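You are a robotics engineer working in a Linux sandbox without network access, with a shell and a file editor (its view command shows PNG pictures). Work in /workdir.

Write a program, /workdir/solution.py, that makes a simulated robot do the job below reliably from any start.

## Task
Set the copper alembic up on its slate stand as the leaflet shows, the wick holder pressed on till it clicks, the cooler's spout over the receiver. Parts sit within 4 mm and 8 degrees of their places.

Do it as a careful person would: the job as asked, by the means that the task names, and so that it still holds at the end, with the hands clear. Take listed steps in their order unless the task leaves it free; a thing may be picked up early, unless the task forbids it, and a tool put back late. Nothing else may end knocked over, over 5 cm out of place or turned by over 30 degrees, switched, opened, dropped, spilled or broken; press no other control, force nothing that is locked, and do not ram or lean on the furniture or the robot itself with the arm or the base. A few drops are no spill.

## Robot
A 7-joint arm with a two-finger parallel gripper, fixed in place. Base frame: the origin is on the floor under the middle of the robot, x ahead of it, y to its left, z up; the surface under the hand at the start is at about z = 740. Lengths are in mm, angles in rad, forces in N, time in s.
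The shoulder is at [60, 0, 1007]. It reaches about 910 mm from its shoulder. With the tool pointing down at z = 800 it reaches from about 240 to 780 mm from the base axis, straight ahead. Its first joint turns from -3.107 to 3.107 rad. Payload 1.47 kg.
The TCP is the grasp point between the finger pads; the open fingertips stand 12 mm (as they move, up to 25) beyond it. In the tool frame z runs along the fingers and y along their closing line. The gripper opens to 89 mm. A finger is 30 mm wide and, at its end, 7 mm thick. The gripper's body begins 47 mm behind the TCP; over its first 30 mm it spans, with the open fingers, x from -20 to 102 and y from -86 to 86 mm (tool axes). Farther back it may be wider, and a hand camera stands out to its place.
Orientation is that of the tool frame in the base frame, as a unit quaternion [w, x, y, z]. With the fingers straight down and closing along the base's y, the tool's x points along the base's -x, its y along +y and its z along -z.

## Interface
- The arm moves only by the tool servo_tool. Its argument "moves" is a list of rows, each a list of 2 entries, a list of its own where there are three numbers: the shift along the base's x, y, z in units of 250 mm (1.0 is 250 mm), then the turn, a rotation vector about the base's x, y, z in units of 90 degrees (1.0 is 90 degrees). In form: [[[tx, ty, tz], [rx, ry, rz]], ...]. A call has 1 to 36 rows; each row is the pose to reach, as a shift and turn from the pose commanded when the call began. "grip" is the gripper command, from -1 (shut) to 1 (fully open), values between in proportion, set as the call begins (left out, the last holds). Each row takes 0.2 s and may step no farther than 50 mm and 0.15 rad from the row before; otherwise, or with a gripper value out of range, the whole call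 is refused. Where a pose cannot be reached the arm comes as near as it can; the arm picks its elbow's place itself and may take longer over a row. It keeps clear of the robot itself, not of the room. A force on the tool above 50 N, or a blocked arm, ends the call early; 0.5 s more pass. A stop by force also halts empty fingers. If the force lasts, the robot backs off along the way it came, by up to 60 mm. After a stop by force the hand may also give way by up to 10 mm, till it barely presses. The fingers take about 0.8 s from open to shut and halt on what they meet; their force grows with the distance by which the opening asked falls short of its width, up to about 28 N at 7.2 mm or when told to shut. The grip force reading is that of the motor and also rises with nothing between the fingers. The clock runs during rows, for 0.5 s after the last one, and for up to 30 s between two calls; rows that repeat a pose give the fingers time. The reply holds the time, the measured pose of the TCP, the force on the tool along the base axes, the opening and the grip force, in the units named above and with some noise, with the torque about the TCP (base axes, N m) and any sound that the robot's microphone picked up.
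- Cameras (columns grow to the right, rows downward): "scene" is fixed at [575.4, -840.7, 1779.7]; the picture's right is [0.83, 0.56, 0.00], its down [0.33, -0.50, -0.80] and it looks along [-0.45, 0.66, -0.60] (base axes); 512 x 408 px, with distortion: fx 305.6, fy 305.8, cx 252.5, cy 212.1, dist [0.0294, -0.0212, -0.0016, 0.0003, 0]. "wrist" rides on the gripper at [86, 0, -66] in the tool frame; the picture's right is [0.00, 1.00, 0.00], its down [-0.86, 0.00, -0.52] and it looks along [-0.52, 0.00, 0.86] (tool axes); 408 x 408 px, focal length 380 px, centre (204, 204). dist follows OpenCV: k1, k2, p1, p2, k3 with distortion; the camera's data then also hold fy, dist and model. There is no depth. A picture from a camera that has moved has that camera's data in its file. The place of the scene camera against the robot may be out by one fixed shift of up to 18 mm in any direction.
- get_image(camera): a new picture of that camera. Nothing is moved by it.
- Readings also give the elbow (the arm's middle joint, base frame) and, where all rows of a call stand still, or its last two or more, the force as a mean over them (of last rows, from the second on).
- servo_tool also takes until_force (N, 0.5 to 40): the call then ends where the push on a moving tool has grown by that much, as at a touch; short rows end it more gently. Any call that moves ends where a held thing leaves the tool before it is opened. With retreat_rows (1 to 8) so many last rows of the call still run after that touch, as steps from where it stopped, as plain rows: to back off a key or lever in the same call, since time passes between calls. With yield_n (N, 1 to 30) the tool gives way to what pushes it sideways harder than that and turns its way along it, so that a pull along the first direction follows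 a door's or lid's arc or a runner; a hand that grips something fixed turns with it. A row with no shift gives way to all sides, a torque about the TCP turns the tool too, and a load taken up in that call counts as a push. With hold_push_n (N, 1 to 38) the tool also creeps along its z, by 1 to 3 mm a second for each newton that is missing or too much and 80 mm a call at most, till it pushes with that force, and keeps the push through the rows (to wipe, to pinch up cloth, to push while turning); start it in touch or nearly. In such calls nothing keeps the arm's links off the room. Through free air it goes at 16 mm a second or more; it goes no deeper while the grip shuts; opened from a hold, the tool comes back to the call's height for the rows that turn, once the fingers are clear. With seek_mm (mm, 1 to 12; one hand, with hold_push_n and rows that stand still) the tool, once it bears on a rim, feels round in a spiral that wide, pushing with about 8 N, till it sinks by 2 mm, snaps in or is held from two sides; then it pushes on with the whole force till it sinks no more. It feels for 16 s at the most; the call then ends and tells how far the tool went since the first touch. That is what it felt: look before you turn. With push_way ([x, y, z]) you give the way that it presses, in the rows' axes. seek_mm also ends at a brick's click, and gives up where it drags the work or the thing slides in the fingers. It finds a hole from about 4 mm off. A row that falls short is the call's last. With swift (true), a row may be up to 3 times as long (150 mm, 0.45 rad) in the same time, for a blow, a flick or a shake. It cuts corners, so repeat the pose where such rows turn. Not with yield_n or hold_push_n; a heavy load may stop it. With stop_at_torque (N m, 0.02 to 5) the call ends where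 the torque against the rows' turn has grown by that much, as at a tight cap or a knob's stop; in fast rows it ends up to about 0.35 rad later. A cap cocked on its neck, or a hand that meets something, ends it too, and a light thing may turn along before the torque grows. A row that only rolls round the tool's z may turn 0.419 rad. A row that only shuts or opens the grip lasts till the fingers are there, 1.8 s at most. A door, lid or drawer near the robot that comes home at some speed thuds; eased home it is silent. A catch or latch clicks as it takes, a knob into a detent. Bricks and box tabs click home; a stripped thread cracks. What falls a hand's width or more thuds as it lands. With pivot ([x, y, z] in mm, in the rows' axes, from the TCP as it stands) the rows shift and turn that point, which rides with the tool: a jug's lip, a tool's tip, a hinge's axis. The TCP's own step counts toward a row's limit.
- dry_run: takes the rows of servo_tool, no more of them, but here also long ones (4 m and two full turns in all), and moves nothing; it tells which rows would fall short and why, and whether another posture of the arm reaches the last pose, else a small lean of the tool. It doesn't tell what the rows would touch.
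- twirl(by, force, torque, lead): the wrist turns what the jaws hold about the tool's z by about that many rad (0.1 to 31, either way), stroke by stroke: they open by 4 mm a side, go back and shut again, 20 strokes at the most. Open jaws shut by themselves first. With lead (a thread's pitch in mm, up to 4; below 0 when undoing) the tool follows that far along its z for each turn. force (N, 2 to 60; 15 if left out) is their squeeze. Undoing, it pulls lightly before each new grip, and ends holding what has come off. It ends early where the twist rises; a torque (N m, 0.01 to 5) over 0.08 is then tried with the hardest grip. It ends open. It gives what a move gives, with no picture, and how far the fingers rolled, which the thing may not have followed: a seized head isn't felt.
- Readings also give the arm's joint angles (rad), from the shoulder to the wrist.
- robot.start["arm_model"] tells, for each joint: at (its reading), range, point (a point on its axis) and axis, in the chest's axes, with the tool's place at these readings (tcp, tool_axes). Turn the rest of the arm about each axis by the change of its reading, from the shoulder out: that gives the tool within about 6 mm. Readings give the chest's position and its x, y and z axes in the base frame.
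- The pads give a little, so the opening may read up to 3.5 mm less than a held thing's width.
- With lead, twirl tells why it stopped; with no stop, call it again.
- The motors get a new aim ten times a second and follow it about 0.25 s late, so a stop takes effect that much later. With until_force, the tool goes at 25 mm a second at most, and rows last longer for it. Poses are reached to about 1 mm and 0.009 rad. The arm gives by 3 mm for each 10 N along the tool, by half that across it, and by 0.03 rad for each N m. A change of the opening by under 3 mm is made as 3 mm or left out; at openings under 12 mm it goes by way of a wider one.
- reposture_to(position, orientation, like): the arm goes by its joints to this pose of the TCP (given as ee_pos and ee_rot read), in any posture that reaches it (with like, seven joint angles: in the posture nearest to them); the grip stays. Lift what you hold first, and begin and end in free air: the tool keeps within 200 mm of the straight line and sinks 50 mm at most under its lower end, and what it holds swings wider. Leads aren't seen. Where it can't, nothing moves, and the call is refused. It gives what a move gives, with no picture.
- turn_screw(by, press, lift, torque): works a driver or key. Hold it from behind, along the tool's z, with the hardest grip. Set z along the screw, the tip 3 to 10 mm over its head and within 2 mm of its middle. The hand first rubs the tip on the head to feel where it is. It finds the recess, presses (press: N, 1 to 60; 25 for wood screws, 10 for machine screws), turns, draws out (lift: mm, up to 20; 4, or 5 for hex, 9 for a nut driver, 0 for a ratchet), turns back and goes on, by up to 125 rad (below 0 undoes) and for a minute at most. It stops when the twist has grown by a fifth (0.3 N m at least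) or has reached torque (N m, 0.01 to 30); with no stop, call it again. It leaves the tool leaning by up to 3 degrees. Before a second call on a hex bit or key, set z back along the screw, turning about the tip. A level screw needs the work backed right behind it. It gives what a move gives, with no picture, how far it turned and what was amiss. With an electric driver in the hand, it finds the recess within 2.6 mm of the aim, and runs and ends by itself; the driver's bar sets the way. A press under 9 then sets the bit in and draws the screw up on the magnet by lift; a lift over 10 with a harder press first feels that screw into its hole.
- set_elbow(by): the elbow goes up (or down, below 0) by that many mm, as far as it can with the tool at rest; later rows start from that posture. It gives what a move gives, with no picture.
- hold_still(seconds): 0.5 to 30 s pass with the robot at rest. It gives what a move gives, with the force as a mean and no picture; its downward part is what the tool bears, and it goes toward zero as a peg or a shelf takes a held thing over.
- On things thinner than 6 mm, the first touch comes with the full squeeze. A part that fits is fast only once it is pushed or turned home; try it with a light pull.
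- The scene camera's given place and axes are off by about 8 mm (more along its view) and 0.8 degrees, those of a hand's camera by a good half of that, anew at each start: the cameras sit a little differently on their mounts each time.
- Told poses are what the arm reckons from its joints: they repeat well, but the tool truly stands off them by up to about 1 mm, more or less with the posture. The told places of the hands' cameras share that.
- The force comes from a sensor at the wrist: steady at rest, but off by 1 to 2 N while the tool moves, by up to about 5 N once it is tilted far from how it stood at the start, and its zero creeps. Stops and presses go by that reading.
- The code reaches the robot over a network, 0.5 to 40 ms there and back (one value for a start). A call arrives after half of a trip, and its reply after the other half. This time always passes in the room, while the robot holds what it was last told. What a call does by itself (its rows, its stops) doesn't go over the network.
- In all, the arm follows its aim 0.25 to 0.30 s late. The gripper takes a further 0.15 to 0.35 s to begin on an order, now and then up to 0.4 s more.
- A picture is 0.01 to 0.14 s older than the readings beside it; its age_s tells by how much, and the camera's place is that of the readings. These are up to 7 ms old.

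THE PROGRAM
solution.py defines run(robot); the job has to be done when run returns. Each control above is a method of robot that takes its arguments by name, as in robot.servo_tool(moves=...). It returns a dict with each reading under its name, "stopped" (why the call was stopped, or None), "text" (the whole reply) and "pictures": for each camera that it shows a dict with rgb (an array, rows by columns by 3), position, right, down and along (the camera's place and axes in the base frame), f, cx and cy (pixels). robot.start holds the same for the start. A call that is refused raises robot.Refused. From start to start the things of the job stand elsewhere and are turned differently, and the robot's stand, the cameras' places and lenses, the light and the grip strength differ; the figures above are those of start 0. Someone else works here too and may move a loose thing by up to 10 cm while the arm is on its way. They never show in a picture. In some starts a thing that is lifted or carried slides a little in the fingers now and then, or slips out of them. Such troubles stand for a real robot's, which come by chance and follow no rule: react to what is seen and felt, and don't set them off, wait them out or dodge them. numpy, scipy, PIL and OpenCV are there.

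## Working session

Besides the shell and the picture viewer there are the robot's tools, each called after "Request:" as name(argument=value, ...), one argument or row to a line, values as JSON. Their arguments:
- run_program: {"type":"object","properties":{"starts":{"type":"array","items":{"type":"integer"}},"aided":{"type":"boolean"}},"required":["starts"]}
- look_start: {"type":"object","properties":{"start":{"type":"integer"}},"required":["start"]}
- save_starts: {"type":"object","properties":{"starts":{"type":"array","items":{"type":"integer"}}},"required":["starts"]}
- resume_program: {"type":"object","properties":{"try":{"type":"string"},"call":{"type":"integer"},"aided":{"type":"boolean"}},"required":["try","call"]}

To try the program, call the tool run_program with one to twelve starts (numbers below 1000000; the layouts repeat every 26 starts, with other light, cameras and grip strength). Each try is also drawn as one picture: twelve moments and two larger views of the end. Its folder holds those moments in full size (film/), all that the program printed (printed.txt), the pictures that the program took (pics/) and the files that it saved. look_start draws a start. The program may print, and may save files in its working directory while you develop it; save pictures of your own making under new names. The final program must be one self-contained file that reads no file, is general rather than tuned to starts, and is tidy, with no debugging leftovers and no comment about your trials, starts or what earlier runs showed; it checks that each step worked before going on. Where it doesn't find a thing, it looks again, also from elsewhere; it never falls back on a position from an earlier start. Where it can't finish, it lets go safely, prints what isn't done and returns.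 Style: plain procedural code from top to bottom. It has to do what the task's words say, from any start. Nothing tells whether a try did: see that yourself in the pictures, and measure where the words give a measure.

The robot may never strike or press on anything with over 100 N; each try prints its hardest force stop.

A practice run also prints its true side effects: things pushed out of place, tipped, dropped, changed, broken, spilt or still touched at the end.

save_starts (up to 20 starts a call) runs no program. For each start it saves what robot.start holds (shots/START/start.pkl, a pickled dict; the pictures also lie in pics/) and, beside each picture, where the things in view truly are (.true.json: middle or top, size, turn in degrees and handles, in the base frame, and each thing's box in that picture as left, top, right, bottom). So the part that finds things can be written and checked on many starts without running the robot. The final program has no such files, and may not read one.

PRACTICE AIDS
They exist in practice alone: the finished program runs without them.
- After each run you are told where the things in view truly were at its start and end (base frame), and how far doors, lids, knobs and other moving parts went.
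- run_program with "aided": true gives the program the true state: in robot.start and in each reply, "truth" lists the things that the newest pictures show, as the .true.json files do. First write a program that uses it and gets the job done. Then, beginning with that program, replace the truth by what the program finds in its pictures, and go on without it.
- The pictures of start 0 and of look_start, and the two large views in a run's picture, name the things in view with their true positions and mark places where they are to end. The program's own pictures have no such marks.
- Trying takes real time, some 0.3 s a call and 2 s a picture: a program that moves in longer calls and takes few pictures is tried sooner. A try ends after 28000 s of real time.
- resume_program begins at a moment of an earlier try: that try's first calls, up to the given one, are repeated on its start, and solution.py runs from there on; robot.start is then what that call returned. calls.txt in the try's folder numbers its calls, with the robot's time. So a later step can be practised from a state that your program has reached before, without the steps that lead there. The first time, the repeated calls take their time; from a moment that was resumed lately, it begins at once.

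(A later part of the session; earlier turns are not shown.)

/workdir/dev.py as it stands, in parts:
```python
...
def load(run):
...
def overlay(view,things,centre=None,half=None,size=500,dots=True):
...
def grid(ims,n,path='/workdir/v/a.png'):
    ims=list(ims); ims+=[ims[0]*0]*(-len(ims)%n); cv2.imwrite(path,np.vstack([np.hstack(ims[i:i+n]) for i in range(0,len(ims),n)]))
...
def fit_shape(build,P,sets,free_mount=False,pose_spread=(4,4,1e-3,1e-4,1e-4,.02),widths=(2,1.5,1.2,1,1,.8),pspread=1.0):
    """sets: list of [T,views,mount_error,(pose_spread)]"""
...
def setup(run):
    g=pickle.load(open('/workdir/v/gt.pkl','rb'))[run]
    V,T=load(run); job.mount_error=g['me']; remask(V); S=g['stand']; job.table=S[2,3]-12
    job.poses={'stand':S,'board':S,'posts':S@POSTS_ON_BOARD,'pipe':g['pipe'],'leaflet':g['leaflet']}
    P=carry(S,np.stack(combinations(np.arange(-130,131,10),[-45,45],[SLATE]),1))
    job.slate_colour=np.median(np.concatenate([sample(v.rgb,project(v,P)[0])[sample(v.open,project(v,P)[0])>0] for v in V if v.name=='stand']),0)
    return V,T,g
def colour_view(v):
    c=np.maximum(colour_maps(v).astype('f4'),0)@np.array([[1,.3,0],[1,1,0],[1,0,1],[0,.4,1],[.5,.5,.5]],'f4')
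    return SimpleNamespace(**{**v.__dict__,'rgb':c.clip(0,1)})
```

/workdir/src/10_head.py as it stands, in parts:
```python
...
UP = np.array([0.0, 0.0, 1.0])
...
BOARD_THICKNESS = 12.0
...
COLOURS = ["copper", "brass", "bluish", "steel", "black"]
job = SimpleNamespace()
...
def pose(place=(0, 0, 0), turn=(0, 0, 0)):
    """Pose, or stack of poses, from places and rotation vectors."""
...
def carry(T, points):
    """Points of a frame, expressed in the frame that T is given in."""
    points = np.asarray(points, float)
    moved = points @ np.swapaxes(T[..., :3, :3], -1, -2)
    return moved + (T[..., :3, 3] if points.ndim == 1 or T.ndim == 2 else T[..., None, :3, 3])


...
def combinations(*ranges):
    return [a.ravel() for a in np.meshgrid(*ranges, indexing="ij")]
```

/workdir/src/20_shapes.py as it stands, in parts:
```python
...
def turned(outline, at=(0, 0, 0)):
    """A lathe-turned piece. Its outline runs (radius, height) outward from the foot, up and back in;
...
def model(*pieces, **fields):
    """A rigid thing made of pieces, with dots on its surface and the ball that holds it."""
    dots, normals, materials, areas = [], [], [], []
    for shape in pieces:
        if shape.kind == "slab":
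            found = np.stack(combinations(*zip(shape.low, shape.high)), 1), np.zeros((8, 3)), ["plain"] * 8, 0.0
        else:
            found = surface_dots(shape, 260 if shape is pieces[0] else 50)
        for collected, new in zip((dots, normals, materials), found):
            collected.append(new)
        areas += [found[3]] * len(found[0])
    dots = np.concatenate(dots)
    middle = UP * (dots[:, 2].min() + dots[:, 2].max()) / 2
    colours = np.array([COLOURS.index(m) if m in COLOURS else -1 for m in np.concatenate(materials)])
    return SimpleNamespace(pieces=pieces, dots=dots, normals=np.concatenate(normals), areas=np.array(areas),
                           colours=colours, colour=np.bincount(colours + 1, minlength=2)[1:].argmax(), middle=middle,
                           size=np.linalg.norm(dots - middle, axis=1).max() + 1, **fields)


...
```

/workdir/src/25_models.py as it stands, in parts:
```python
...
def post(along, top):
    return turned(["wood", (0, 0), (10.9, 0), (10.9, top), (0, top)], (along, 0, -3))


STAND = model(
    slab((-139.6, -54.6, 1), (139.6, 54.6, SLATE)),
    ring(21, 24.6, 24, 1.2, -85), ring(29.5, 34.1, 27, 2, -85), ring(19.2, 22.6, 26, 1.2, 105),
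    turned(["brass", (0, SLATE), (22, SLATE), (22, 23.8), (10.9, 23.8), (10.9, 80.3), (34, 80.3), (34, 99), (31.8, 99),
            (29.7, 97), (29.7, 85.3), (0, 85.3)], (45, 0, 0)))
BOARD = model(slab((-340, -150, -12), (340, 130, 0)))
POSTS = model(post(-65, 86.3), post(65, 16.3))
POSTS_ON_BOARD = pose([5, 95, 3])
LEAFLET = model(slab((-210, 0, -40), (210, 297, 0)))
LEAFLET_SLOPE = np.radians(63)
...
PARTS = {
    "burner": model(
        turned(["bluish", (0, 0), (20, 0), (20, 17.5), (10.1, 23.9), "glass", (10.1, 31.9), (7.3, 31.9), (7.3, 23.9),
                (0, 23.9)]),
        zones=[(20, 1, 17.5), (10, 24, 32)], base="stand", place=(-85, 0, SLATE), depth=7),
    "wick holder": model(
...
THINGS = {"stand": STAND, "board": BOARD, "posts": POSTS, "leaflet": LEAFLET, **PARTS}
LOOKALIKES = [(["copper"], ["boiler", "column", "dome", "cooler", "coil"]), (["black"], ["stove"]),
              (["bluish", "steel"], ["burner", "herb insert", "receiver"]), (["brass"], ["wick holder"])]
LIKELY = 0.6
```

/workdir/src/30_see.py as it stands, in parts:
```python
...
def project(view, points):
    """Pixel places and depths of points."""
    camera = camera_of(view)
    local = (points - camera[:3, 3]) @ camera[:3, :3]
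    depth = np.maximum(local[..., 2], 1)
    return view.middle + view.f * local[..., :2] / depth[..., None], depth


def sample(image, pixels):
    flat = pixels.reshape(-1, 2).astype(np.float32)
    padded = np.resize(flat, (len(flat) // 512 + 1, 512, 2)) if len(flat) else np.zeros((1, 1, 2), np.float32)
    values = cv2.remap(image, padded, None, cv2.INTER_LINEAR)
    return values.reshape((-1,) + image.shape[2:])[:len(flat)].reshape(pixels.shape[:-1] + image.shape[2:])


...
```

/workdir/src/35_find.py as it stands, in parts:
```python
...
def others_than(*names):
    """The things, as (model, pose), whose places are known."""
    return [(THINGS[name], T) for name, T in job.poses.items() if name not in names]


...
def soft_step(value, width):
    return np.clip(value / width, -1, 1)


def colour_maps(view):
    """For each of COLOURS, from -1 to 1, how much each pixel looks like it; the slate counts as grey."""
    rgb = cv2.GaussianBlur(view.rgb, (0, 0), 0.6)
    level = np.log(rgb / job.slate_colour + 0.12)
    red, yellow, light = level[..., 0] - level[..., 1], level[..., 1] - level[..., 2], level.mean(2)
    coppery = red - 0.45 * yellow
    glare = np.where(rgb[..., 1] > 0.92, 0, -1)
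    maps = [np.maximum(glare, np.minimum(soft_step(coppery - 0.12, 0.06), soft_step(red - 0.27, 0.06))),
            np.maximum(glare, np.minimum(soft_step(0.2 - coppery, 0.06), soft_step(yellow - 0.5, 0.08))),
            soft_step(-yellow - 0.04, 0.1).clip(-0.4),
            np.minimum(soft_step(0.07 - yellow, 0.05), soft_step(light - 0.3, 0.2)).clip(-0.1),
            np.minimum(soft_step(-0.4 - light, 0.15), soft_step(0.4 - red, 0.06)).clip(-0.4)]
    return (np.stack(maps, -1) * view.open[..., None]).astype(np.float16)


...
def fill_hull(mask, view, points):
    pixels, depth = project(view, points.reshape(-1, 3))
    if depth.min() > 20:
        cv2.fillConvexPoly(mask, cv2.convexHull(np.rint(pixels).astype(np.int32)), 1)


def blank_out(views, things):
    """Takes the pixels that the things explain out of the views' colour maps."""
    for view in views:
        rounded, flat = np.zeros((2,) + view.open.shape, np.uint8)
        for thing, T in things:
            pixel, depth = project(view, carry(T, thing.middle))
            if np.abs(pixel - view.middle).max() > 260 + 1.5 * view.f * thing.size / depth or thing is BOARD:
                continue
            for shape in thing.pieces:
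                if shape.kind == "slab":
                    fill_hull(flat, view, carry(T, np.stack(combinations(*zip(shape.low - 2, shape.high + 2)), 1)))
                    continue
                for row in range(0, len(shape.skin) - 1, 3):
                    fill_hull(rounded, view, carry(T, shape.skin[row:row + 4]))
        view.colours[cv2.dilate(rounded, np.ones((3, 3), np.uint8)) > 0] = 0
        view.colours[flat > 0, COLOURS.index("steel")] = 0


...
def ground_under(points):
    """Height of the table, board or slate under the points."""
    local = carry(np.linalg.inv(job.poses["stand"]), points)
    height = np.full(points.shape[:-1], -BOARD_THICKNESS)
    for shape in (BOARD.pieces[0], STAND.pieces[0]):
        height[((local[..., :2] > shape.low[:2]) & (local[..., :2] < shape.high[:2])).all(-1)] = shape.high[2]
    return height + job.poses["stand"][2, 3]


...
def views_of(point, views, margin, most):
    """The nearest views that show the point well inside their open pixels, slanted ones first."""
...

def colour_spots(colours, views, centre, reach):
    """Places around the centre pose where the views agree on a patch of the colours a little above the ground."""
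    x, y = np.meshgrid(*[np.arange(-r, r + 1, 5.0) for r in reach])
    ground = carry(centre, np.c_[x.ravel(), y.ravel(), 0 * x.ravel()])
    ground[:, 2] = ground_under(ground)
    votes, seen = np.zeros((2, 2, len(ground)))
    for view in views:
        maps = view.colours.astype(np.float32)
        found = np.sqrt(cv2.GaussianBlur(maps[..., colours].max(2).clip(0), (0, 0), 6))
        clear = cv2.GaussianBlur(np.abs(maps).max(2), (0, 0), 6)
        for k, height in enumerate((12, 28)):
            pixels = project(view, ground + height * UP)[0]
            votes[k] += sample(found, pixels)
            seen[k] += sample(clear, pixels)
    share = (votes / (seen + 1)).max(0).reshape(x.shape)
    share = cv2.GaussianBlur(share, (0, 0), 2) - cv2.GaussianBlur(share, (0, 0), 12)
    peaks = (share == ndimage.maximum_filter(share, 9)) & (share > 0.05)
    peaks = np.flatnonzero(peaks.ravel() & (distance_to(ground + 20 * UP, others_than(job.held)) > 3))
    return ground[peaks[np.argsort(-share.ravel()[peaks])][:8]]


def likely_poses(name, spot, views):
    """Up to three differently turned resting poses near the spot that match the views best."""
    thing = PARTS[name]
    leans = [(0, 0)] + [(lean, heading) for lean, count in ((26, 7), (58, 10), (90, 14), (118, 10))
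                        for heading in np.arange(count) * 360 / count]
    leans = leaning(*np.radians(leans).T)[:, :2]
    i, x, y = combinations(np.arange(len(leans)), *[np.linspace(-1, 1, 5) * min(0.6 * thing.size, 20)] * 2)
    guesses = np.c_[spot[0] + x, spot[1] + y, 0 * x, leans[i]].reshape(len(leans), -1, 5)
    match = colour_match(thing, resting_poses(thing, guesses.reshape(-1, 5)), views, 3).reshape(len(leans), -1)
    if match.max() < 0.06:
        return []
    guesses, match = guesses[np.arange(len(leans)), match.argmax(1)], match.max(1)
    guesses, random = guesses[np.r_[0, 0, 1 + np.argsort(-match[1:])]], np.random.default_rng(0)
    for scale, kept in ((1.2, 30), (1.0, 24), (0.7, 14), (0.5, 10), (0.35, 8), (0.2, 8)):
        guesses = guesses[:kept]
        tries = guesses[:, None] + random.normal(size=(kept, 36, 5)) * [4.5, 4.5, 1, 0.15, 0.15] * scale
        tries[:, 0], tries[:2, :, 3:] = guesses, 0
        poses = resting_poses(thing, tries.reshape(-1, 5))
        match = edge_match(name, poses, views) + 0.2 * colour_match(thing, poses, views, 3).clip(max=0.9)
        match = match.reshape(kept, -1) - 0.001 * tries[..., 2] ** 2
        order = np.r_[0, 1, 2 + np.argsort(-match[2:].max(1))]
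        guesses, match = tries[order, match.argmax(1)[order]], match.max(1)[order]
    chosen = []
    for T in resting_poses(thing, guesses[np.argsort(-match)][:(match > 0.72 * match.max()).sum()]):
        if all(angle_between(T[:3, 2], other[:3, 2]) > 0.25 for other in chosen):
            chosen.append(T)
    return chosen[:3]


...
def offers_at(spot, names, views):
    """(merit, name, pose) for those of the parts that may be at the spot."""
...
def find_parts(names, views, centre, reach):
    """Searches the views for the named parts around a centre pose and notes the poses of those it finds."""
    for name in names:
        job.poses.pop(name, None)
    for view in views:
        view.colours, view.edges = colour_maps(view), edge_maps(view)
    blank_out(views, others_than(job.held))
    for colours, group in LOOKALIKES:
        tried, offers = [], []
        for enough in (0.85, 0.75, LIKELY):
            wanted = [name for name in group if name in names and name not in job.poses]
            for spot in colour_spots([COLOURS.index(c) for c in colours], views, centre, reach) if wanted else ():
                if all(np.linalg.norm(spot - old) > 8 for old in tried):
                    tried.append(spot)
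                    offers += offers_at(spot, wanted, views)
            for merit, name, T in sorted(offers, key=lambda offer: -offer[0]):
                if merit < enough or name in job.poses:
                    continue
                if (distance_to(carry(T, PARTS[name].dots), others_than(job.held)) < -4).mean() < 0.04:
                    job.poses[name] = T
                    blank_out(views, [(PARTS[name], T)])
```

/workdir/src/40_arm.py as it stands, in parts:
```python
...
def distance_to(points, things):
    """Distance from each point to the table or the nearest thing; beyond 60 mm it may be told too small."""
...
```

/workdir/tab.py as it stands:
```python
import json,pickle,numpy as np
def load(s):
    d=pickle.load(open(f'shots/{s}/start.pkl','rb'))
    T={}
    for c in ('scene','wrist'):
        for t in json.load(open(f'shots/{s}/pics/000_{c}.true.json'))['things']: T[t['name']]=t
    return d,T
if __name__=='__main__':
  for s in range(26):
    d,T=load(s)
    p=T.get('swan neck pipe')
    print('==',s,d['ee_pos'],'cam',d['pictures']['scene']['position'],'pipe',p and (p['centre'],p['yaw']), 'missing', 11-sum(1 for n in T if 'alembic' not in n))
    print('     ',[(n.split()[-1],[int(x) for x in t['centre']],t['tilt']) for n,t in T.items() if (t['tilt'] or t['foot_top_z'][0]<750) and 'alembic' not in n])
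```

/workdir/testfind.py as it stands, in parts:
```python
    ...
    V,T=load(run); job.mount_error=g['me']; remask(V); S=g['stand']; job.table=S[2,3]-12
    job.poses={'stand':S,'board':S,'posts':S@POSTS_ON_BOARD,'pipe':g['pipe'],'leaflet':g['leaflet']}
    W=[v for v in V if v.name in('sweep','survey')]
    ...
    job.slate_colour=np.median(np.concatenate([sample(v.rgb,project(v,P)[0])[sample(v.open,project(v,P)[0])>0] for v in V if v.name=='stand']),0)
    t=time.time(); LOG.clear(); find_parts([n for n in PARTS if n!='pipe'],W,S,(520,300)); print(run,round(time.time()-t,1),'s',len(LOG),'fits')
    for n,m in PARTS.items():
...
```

View /workdir/v/a.png

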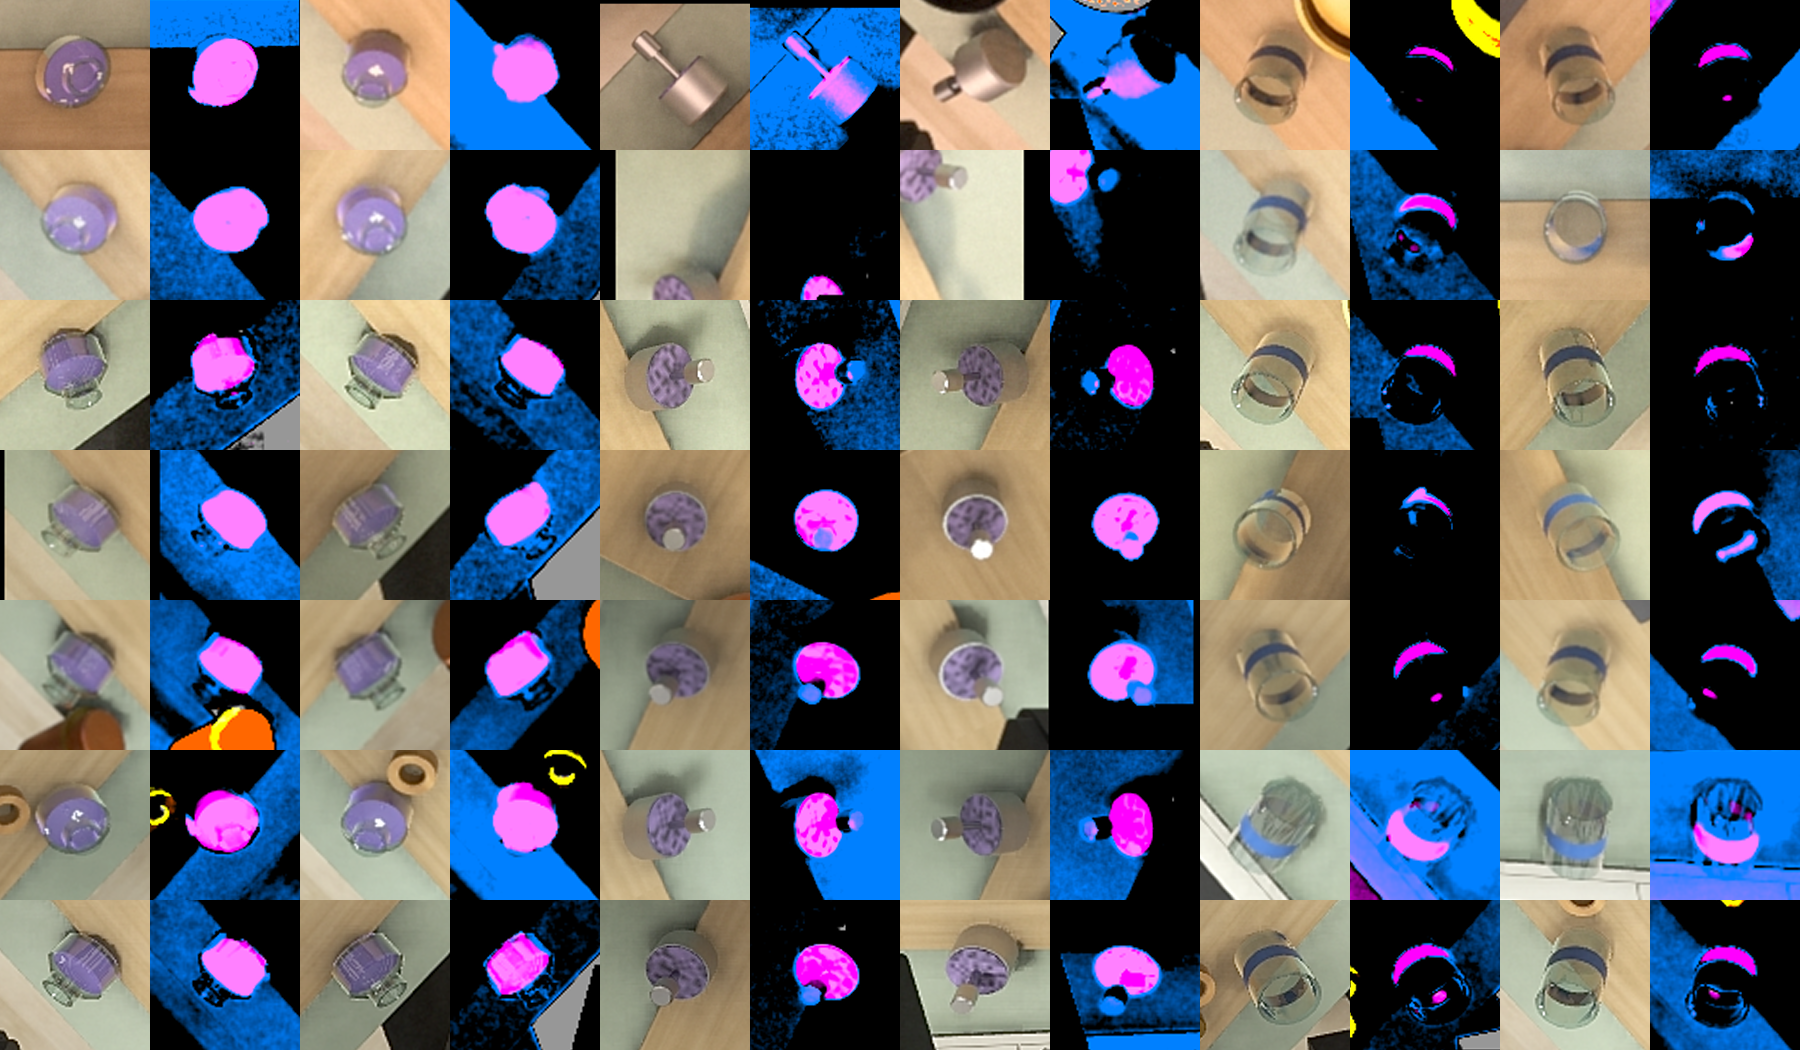

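```bash
cd /workdir; export OMP_NUM_THREADS=1 OPENBLAS_NUM_THREADS=1; cat > t1.py <<'E'
exec(open('/workdir/tab.py').read().split("if __name__")[0])
import numpy as np
R=np.array([[1,-1],[1,1]])/2**.5
P=[];L=[]
for s in range(26):
    d,T=load(s)
    p=np.array(T['swan neck pipe']['centre'][:2]); o=p-np.array([5,95])@R.T@np.array([[0,-1],[1,0]]).T*0-(np.array([1,-1])*5+np.array([1,1])*95)/2**.5
    for n,t in T.items():
        c=np.array(t['centre'][:2])-o; uv=np.array([c[0]-c[1],c[0]+c[1]])/2**.5
        (L if 'leaflet' in n or 'board' in n or 'stand' in n else P).append((n,s,*uv.round()))
A=np.array([p[2:] for p in P]); print(A.min(0),A.max(0))
for n in sorted({p[0] for p in P}):
    A=np.array([p[2:] for p in P if p[0]==n]); print(n,len(A),A.min(0),A.max(0))
for n in sorted({p[0] for p in L}):
    A=np.array([p[2:] for p in L if p[0]==n]); print(n,len(A),A.min(0),A.max(0))
E
python3 t1.py
cat > t2.py <<'E'
exec(open('/workdir/dev.py').read())
GT=pickle.load(open('v/gt.pkl','rb'))
ims=[]
for run in GT:
    V,T,g=setup(run); S=g['stand']
    W=[v for v in V if v.name in('sweep','survey')]
    x,y=np.meshgrid(np.arange(-560,561,2.5),np.arange(480,-331,-2.5))
    P=carry(S,np.c_[x.ravel(),y.ravel(),0*x.ravel()-12])
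    vals=[]
    for v in W:
        p=project(v,P)[0]; c=sample(v.rgb,p); c[sample(v.open,p)==0]=np.nan; vals.append(c)
    import warnings; warnings.simplefilter('ignore')
    m=np.nan_to_num(np.nanmedian(vals,0)).reshape(x.shape+(3,))
    ims.append((m[...,::-1]*255).astype('u1'))
grid(ims,4)
E
python3 t2.py
```

```text
[-452. -203.] [431. 290.]
blue banded receiver 26 [ -61. -201.] [330. 185.]
brass wick holder 16 [-251. -145.] [215. 156.]
copper cooling coil 26 [ 273. -121.] [431.  55.]
copper herb column 26 [-327. -203.] [ 50. 184.]
copper onion dome 25 [-452. -148.] [-151.  290.]
glass spirit burner 26 [-305. -163.] [244. 118.]
packed herb insert 25 [-337. -186.] [ 74. 149.]
round copper boiler 26 [-422. -136.] [-202.   53.]
slotted iron stove 26 [-359. -169.] [ -2. 118.]
spouted copper cooler 26 [ -29. -147.] [320. 161.]
swan neck pipe 26 [ 5. 95.] [ 5. 95.]
alembic leaflet 5 [-117.  275.] [ 28. 353.]
alembic parts board 18 [ -1. -10.] [ 1. -9.]
slate alembic stand 19 [-1. -0.] [1. 1.]
```

View /workdir/v/a.png

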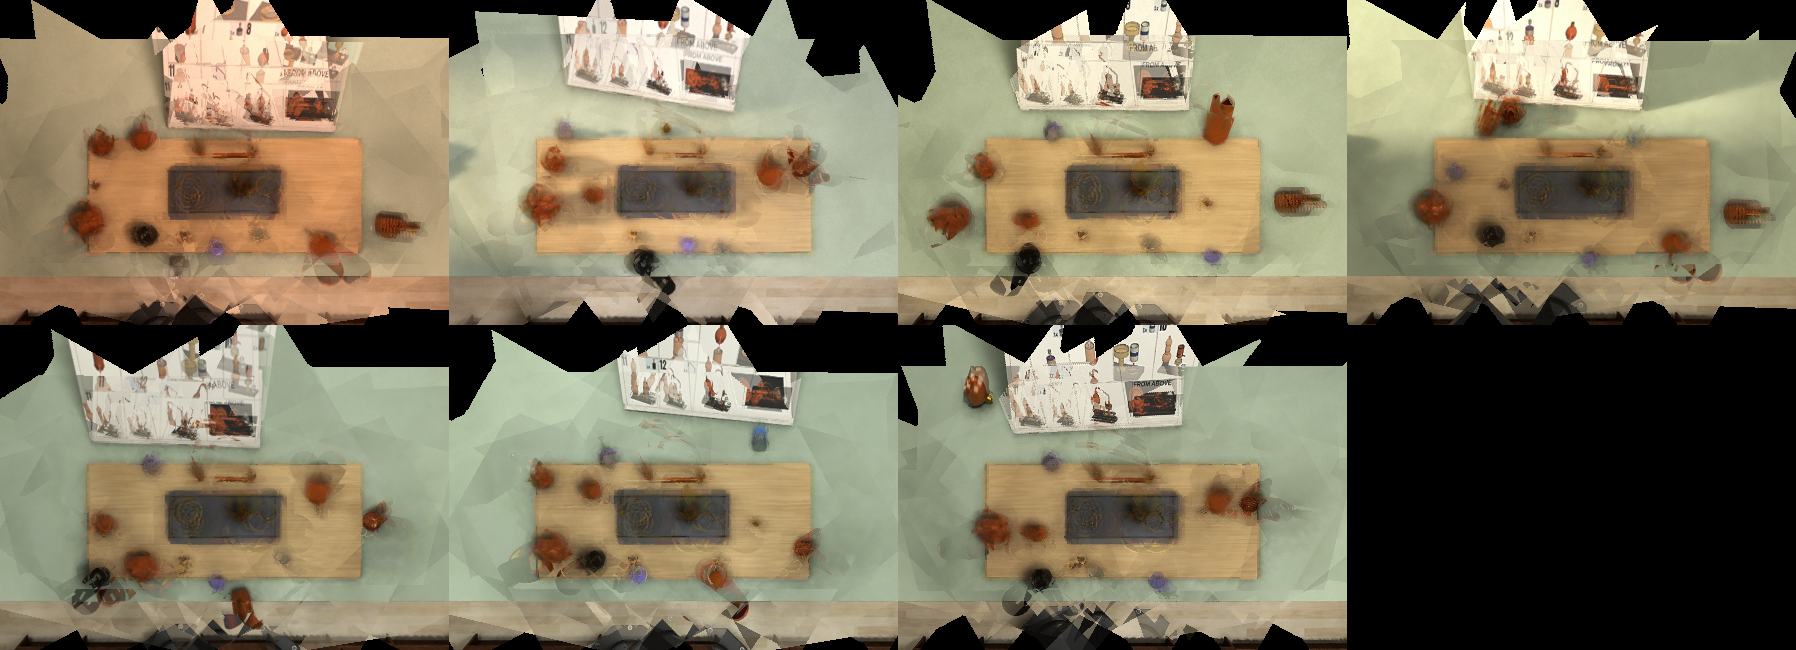

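```bash
cd /workdir; export OMP_NUM_THREADS=1 OPENBLAS_NUM_THREADS=1; cat > t1.py <<'E'
exec(open('/workdir/dev.py').read())
GT=pickle.load(open('v/gt.pkl','rb'))
build=lambda ro,ri,h: model(turned(["wood",(ri,0),(ro,0),(ro,h),(ri,h),(ri,0)]))
sets=[];ims=[]
for run in GT:
    V,T,g=setup(run); S=g['stand']
    X=S@pose([-100,-110,0]); W=views_of(X[:3,3],V,20,5)
    m=build(13,7,10)
    X,s=fit(m,X,W,[6,6,0,0,0,0],rounds=(14,8,-2,-1.5)); print(run,(np.linalg.inv(S)@X)[:3,3],s)
    sets.append([X,W,g['me']]); ims.append(overlay(W[0],[(m,X)],X[:3,3],30,250))
P=fit_shape(build,dict(ro=13,ri=7,h=10),sets,pspread=2)
grid(ims,7)
E
python3 t1.py
python3 - <<'E'
import re
p='/workdir/src/35_find.py'; s=open(p).read()
s=s.replace('''            np.minimum(soft_step(0.07 - yellow, 0.05), soft_step(light - 0.3, 0.2)).clip(-0.1),
''','''            soft_step(busy - 0.045, 0.03).clip(-0.5) / 2,
''')
s=s.replace('''    glare = np.where''','''    busy = cv2.GaussianBlur(np.sqrt((view.across ** 2 + view.downward ** 2).sum(2)), (0, 0), 2)
    busy = cv2.morphologyEx(busy, cv2.MORPH_CLOSE, np.ones((13, 13), np.uint8)) - np.median(busy)
    glare = np.where''')
open(p,'w').write(s)
E
cat > t2.py <<'E'
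exec(open('/workdir/dev.py').read())
GT=pickle.load(open('v/gt.pkl','rb'))
ims=[]
for run in GT:
    V,T,g=setup(run); S=g['stand']
    W=[v for v in V if v.name in('sweep','survey')]
    row=[]
    for n in ('herb insert','receiver'):
        c=carry(g[n],PARTS[n].middle); vs=views_of(c,W,28,3)
        for v in vs[:3]: row+=[overlay(v,[],c,60,150),overlay(colour_view(v),[],c,60,150)]
    ims+=row+[row[0]*0]*(12-len(row))
a=np.vstack([np.hstack(ims[i:i+12]) for i in range(0,len(ims),12)]); b=cv2.imread('v/a.png'); cv2.imwrite('v/a.png',np.vstack([a,np.pad(b,((0,0),(0,50),(0,0)))]))
E
python3 t2.py
```

```text
009_start6 [ -99.32 -104.53    0.  ] 0.32500556111335754
010_start21 [-101.37 -104.57    0.  ] 0.33731386065483093
010_start24 [ -99.82 -104.9    -0.  ] 0.3886471688747406
010_start7 [-100.72 -105.12    0.  ] 0.36907172203063965
010_start18 [-100.75 -105.26   -0.  ] 0.3665347397327423
010_start2 [ -99.68 -105.27   -0.  ] 0.3860299587249756
010_start13 [ -99.96 -105.25   -0.  ] 0.4166581630706787
support 0.437 {'ro': 13.95, 'ri': 7.81, 'h': 11.83}
```

View /workdir/v/a.png

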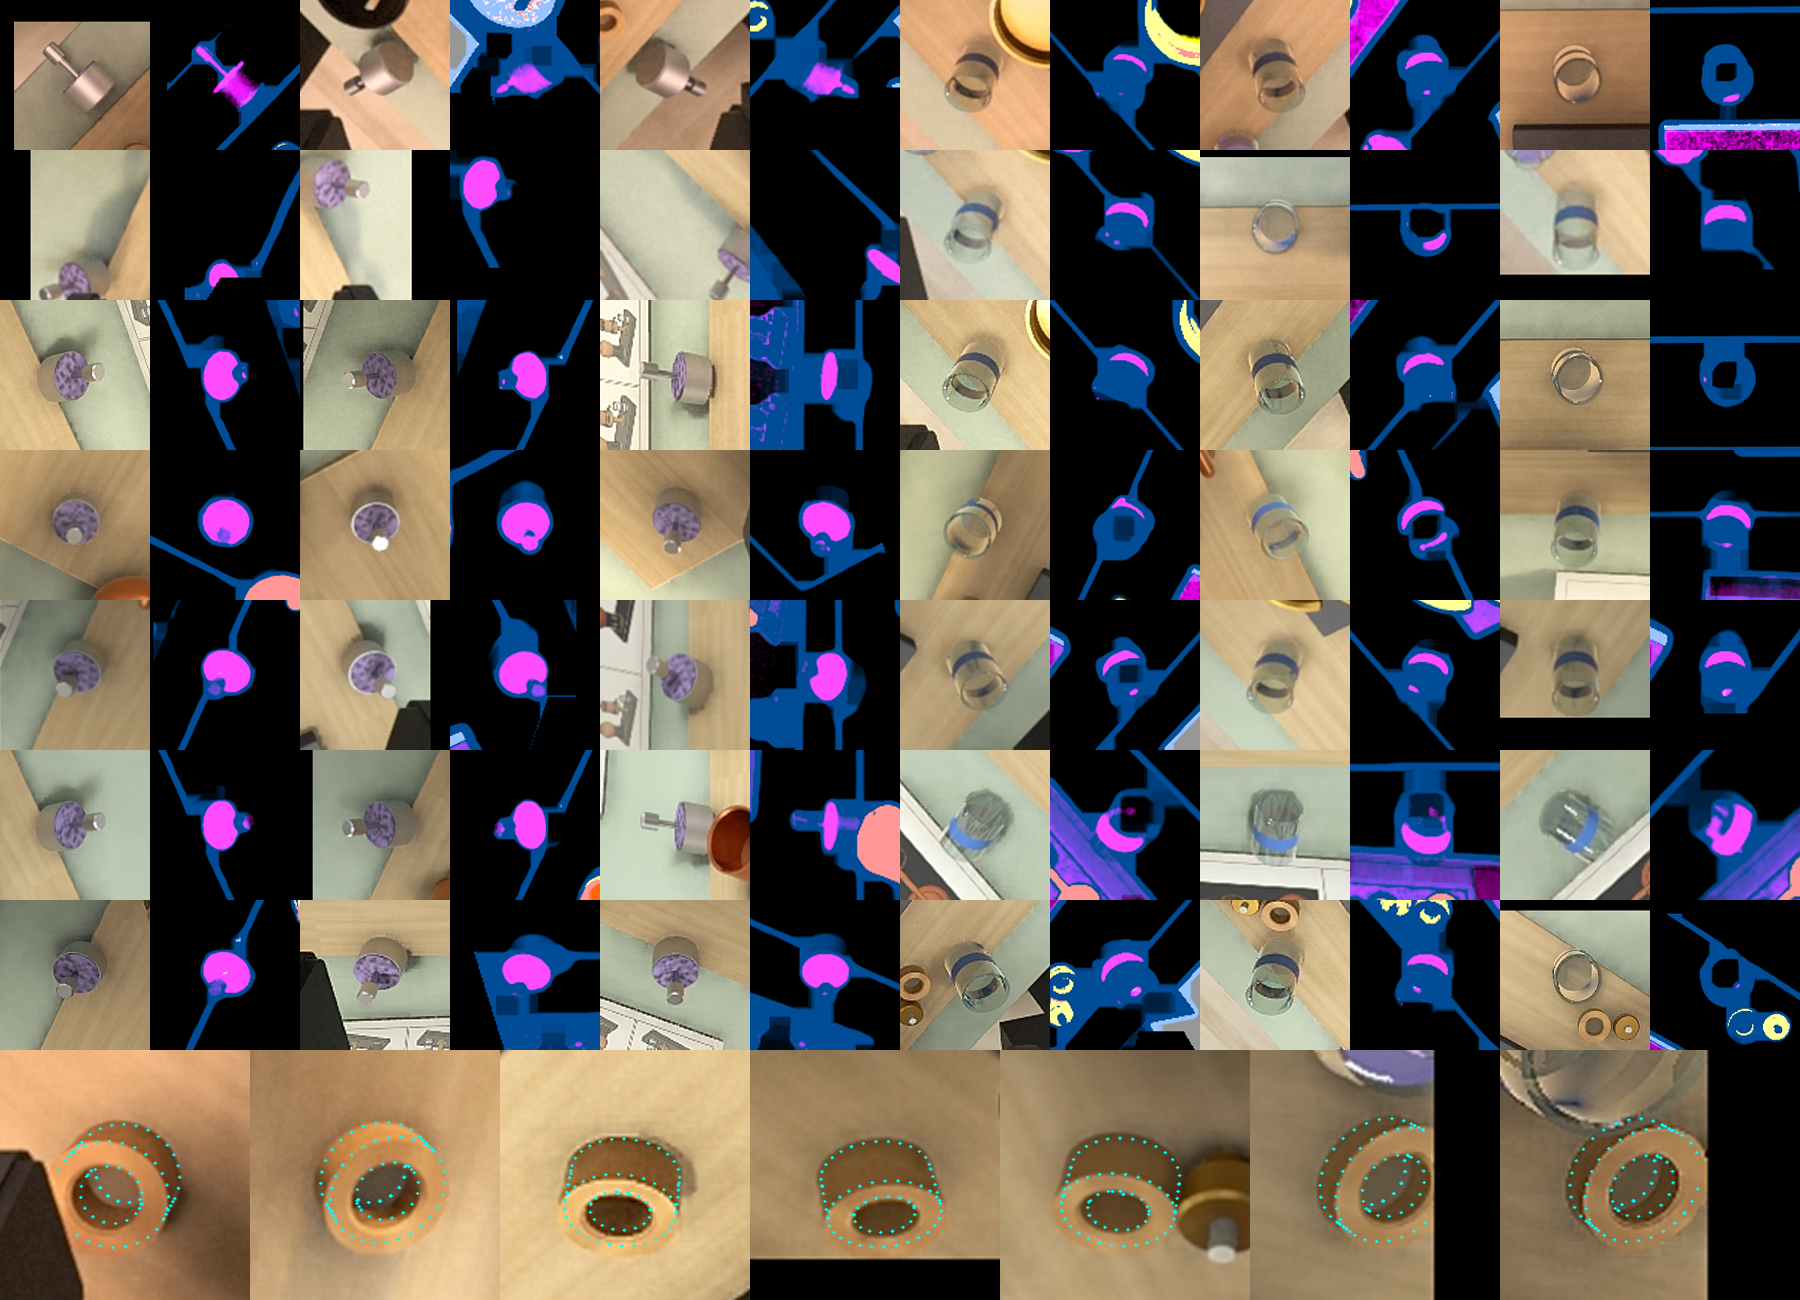

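```bash
cd /workdir; export OMP_NUM_THREADS=1 OPENBLAS_NUM_THREADS=1; python3 - <<'E'
def sub(p,a,b):
    p='/workdir/src/'+p; s=open(p).read(); assert a in s,(p,a); open(p,'w').write(s.replace(a,b))
sub('10_head.py','"steel"','"busy"')
sub('20_shapes.py','''    colours = np.array([COLOURS.index(m) if m in COLOURS else -1 for m in np.concatenate(materials)])
''','''    looks = ["busy" if m in ("steel", "glass") else m for m in np.concatenate(materials)]
    colours = np.array([COLOURS.index(look) if look in COLOURS else -1 for look in looks])
''')
sub('25_models.py','''(0, top)], (along, 0, -3))''','''(0, top)], (along, 95, 0))''')
sub('25_models.py','''POSTS = model(post(-65, 86.3), post(65, 16.3))
POSTS_ON_BOARD = pose([5, 95, 3])
''','''WICK_REST = turned(["wood", (7.8, 0), (14, 0), (14, 12), (7.8, 12), (7.8, 0)], (-100, -105, 0))
POSTS = model(post(-60, 86.3), post(70, 16.3), WICK_REST)
PIPE_ON_BOARD = pose([5, 95, 3.3])
''')
sub('25_models.py','''LOOKALIKES = [(["copper"], ["boiler", "column", "dome", "cooler", "coil"]), (["black"], ["stove"]),
              (["bluish", "steel"], ["burner", "herb insert", "receiver"]), (["brass"], ["wick holder"])]
LIKELY = 0.6''','''ROUND_PARTS = [name for name in PARTS if name != "pipe"]
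LOOKALIKES = [("copper", ["boiler", "column", "dome", "cooler", "coil"]), ("black", ["stove"]),
              ("bluish", ["burner", "herb insert", "receiver"]), ("brass", ["wick holder"]), ("busy", ROUND_PARTS)]''')
sub('35_find.py','''soft_step(-yellow - 0.04, 0.1).clip(-0.4)''','''soft_step(-yellow - 0.03, 0.17).clip(-0.4)''')
sub('35_find.py','''    busy = cv2.morphologyEx(busy, cv2.MORPH_CLOSE, np.ones((13, 13), np.uint8)) - np.median(busy)
''','''    busy = cv2.morphologyEx(busy - np.median(busy), cv2.MORPH_CLOSE, np.ones((13, 13), np.uint8))
    busy = cv2.morphologyEx(busy, cv2.MORPH_OPEN, np.ones((9, 9), np.uint8))
''')
sub('35_find.py','''                    fill_hull(flat, view, carry(T, np.stack(combinations(*zip(shape.low - 2, shape.high + 2)), 1)))
''','''                    corners = carry(T, np.stack(combinations(*zip(shape.low - 2, shape.high + 2)), 1))
                    fill_hull(slate if thing is STAND else covered, view, corners)
''')
sub('35_find.py','rounded, flat =','covered, slate =')
sub('35_find.py','fill_hull(rounded,','fill_hull(covered,')
sub('35_find.py','''        view.colours[cv2.dilate(rounded, np.ones((3, 3), np.uint8)) > 0] = 0
        view.colours[flat > 0, COLOURS.index("steel")] = 0
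''','''        view.colours[cv2.dilate(covered, np.ones((3, 3), np.uint8)) > 0] = 0
        bluish = view.colours[..., COLOURS.index("bluish")]
        bluish[(slate > 0) & (bluish > 0) & (bluish < 0.95)] = 0
''')
s=open('/workdir/src/35_find.py').read()
a=s.index('def colour_spots'); b=s.index('def likely_poses')
s=s[:a]+'''def colour_spots(colour, views, centre, reach):
    """Places on the table, within reach of the centre, where the views agree on a patch of the colour."""
    x, y = np.meshgrid(np.arange(-540, 541, 5.0), np.arange(-225, 341, 5.0))
    ground = carry(job.poses["board"], np.c_[x.ravel(), y.ravel(), 0 * x.ravel()])
    ground[:, 2] = ground_under(ground)
    votes, seen = np.zeros((2, 2, len(ground)))
    for view in views:
        maps = view.colours.astype(np.float32)
        found = cv2.medianBlur(maps[..., COLOURS.index(colour)].clip(0), 3)
        found = cv2.dilate(found, np.ones((11, 11), np.uint8)) if colour == "bluish" else found
        found = np.sqrt(cv2.GaussianBlur(found, (0, 0), 6))
        clear = cv2.GaussianBlur(np.abs(maps).max(2), (0, 0), 6)
        for k, height in enumerate((12, 28)):
            pixels = project(view, ground + height * UP)[0]
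            votes[k] += sample(found, pixels)
            seen[k] += sample(clear, pixels)
    share = (votes / (seen + 1)).max(0).reshape(x.shape)
    share = cv2.GaussianBlur(share, (0, 0), 2) - cv2.GaussianBlur(share, (0, 0), 12)
    peaks = np.flatnonzero((share == ndimage.maximum_filter(share, 9)) & (share > 0.04))
    peaks = peaks[np.linalg.norm((ground[peaks] - centre)[:, :2], axis=1) < reach]
    peaks = peaks[distance_to(ground[peaks] + 20 * UP, others_than(job.held)) > 3]
    return ground[peaks[np.argsort(-share.ravel()[peaks])][:8]]


'''+s[b:]
a=s.index('    for colours, group in LOOKALIKES')
s=s[:a]+'''    tried, offers = [], []
    for enough in (0.85, 0.75, 0.65):
        for colour, group in LOOKALIKES[:4 if enough > 0.8 else 5]:
            wanted = [name for name in group if name in names and name not in job.poses]
            for spot in colour_spots(colour, views, centre, reach) if wanted else ():
                new = [n for n in wanted if all(m != n or np.linalg.norm(spot - old) > 8 for m, old in tried)]
                tried += [(name, spot) for name in new]
                offers += offers_at(spot, new, views)
            for merit, name, T in sorted(offers, key=lambda offer: -offer[0]):
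                if merit < enough or name in job.poses:
                    continue
                if (distance_to(carry(T, PARTS[name].dots), others_than(job.held)) < -4).mean() < 0.04:
                    job.poses[name] = T
                    blank_out(views, [(PARTS[name], T)])
'''
s=s.replace('''    local = carry(np.linalg.inv(job.poses["stand"]), points)
    height = np.full(points.shape[:-1], -BOARD_THICKNESS)
    for shape in (BOARD.pieces[0], STAND.pieces[0]):
        height[((local[..., :2] > shape.low[:2]) & (local[..., :2] < shape.high[:2])).all(-1)] = shape.high[2]
    return height + job.poses["stand"][2, 3]
''','''    height = np.full(points.shape[:-1], job.table)
    for name in ("board", "stand"):
        local, shape = carry(np.linalg.inv(job.poses[name]), points)[..., :2], THINGS[name].pieces[0]
        height[((local > shape.low[:2]) & (local < shape.high[:2])).all(-1)] = job.poses[name][2, 3] + shape.high[2]
    return height
''')
open('/workdir/src/35_find.py','w').write(s)
E
sed -i "s/S@POSTS_ON_BOARD/S/" dev.py testfind.py; sed -i "s/W,S,(520,300)/W,S[:3,3],700/" testfind.py
python3 testfind.py 6 21 24 7 > v/o1.txt 2>&1 & python3 testfind.py 18 2 13 > v/o2.txt 2>&1; wait; cat v/o1.txt v/o2.txt
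```

```text
009_start6 11.4 s 80 fits
    herb insert tilt  89 [1.9 1.1] good 0.81 bad [[0.71, 217.0, 101.0], [0.85, 110.0, 89.0]] 
010_start21 9.6 s 66 fits
       receiver tilt   0 [1.1 0.8] good 0.76 bad [[0.6, 88.0, 0.0], [0.76, 3.0, 179.0]] 
010_start24 10.5 s 83 fits
         burner tilt  34 [ 3.  12.4] good 0.0 bad [[0.7, 7.0, 35.0], [0.84, 3.0, 12.0]] 
          stove tilt  20 [0.6 0.1] good 1.15 bad [[0.69, 323.0, 15.0], [1.12, 1.0, 180.0]] 
010_start7 14.0 s 114 fits
         column tilt  59 [0.9 0.7] good 0.83 bad [[0.81, 64.0, 110.0], [0.87, 652.0, 114.0]] 
       receiver tilt   0 [  4.  179.6] good 0.86 bad [[0.62, 446.0, 156.0], [0.86, 4.0, 180.0]] 
010_start18 10.9 s 78 fits
         burner tilt  35 [1.1 4.2] good 0.76 bad [[0.66, 4.0, 103.0], [0.7, 7.0, 132.0]] 
         column tilt  93 [1.5 0.4] good 0.93 bad [[0.77, 4.0, 175.0], [0.88, 381.0, 95.0]] 
       receiver tilt   0 [  0.8 179.4] good 0.81 bad [[0.55, 397.0, 165.0], [0.82, 1.0, 179.0]] 
010_start2 10.5 s 76 fits
         burner tilt   0 [1.5 6.1] good 0.84 bad [[0.67, 447.0, 88.0], [0.71, 456.0, 102.0]] 
    herb insert tilt  35 [0.4 0.1] good 0.96 bad [[0.73, 377.0, 111.0], [0.89, 301.0, 35.0]] 
       receiver tilt  91 [1.  1.2] good 0.87 bad [[0.57, 442.0, 94.0], [0.83, 2.0, 178.0]] 
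010_start13 10.6 s 90 fits
           dome tilt 119 [1.9 0.5] good 1.02 bad [[0.88, 7.0, 39.0], [1.01, 2.0, 21.0]] 
```

```bash
cd /workdir; export OMP_NUM_THREADS=1 OPENBLAS_NUM_THREADS=1; python3 - <<'E'
import pickle
L=pickle.load(open('runs/010_start2/log.pkl','rb'))
for n,k,r in L[1:4]:
    print(n,{a:(b if a not in('pictures','truth','text') else '..') for a,b in r.items()}); print(r['text'][:900])
L=pickle.load(open('runs/008_start0/log.pkl','rb'))
seen=set()
for n,k,r in L:
    if r.get('stopped') and r['stopped'][:25] not in seen: seen.add(r['stopped'][:25]); print(n,r['stopped'],'|',r['text'][:700])
E
cat runs/008_start0/printed.txt | head -40; ls runs/008_start0
```

```text
reposture_to {'stopped': None, 'text': '..', 'clock': 1.7, 'ee_pos': [414.2, 105.6, 1156.0], 'ee_rot': [-0.045, 0.157, 0.986, 0.037], 'wrist_force': [-0.1, 0.2, 0.0], 'moment': [-0.04, -0.02, -0.01], 'opening': 88.7, 'grasp_force': 0.0, 'joint angles': [0.56, -0.29, -0.271, 1.777, 0.031, 1.693, -2.522], 'elbow': [38.0, -30.9, 1302.1], 'chest position': [0.1, -0.1, 1007.3], 'chest axes': [[1.0, 0.0, 0.0], [0.0, 1.0, 0.0], [0.0, 0.0, 1.0]], 'truth': '..', 'pictures': '..'}
clock: 1.7
ee_pos: [414.2, 105.6, 1156.0]
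ee_rot: [-0.045, 0.157, 0.986, 0.037]
wrist_force: [-0.1, 0.2, 0.0]
moment: [-0.04, -0.02, -0.01]
opening: 88.7
grasp_force: 0.0
joint angles: [0.56, -0.29, -0.271, 1.777, 0.031, 1.693, -2.522]
elbow: [38.0, -30.9, 1302.1]
chest position: [0.1, -0.1, 1007.3]
chest axes: [[1.0, 0.0, 0.0], [0.0, 1.0, 0.0], [0.0, 0.0, 1.0]]
reposture_to {'stopped': None, 'text': '..', 'clock': 3.3, 'ee_pos': [482.6, 79.6, 1193.2], 'ee_rot': [-0.109, 0.228, 0.956, 0.152], 'wrist_force': [0.2, 0.1, 0.1], 'moment': [-0.02, 0.02, 0.01], 'opening': 88.7, 'grasp_force': 0.1, 'joint angles': [0.084, 0.014, -0.113, 1.393, 0.361, 1.874, -2.618], 'elbow': [117.1, -1.0, 1298.9], 'chest position': [0.1, -0.1, 1007.3], 'chest axes': [[1.0, 0.0, 0.0], [0.0, 1.0, 0.0], [0.0, 0.0, 1.0]], 'truth': '..', 'pictures': '..'}
clock: 3.3
ee_pos: [482.6, 79.6, 1193.2]
ee_rot: [-0.109, 0.228, 0.956, 0.152]
wrist_force: [0.2, 0.1, 0.1]
moment: [-0.02, 0.02, 0.01]
opening: 88.7
grasp_force: 0.1
joint angles: [0.084, 0.014, -0.113, 1.393, 0.361, 1.874, -2.618]
elbow: [117.1, -1.0, 1298.9]
chest position: [0.1, -0.1, 1007.3]
chest axes: [[1.0, 0.0, 0.0], [0.0, 1.0, 0.0], [0.0, 0.0, 1.0]]
get_image {'stopped': None, 'text': '..', 'taken': '', 'truth': '..', 'pictures': '..', 'name': 'sweep', 'tool': array([[-8.72385491e-01,  4.68647874e-01, -1.38970232e-01,
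         4.82600000e+02],
       [ 4.02435796e-01,  8.49959786e-01,  3.40020282e-01,
         7.96000000e+01],
       [ 2.77468891e-01,  2.40702165e-01, -9.30093266e-01,
         1.19320000e+03],
       [ 0.00000000e+00,  0.00000000e+00,  0.00000000e+00,
         1.00000000e+00]])}
taken
dict_keys(['stopped', 'text', 'clock', 'ee_pos', 'ee_rot', 'wrist_force', 'moment', 'opening', 'grasp_force', 'joint angles', 'elbow', 'chest position', 'chest axes', 'taken', 'pictures', 'arm_model'])
calls.txt
film
film.png
log.pkl
pics
printed.txt
solution.py
```

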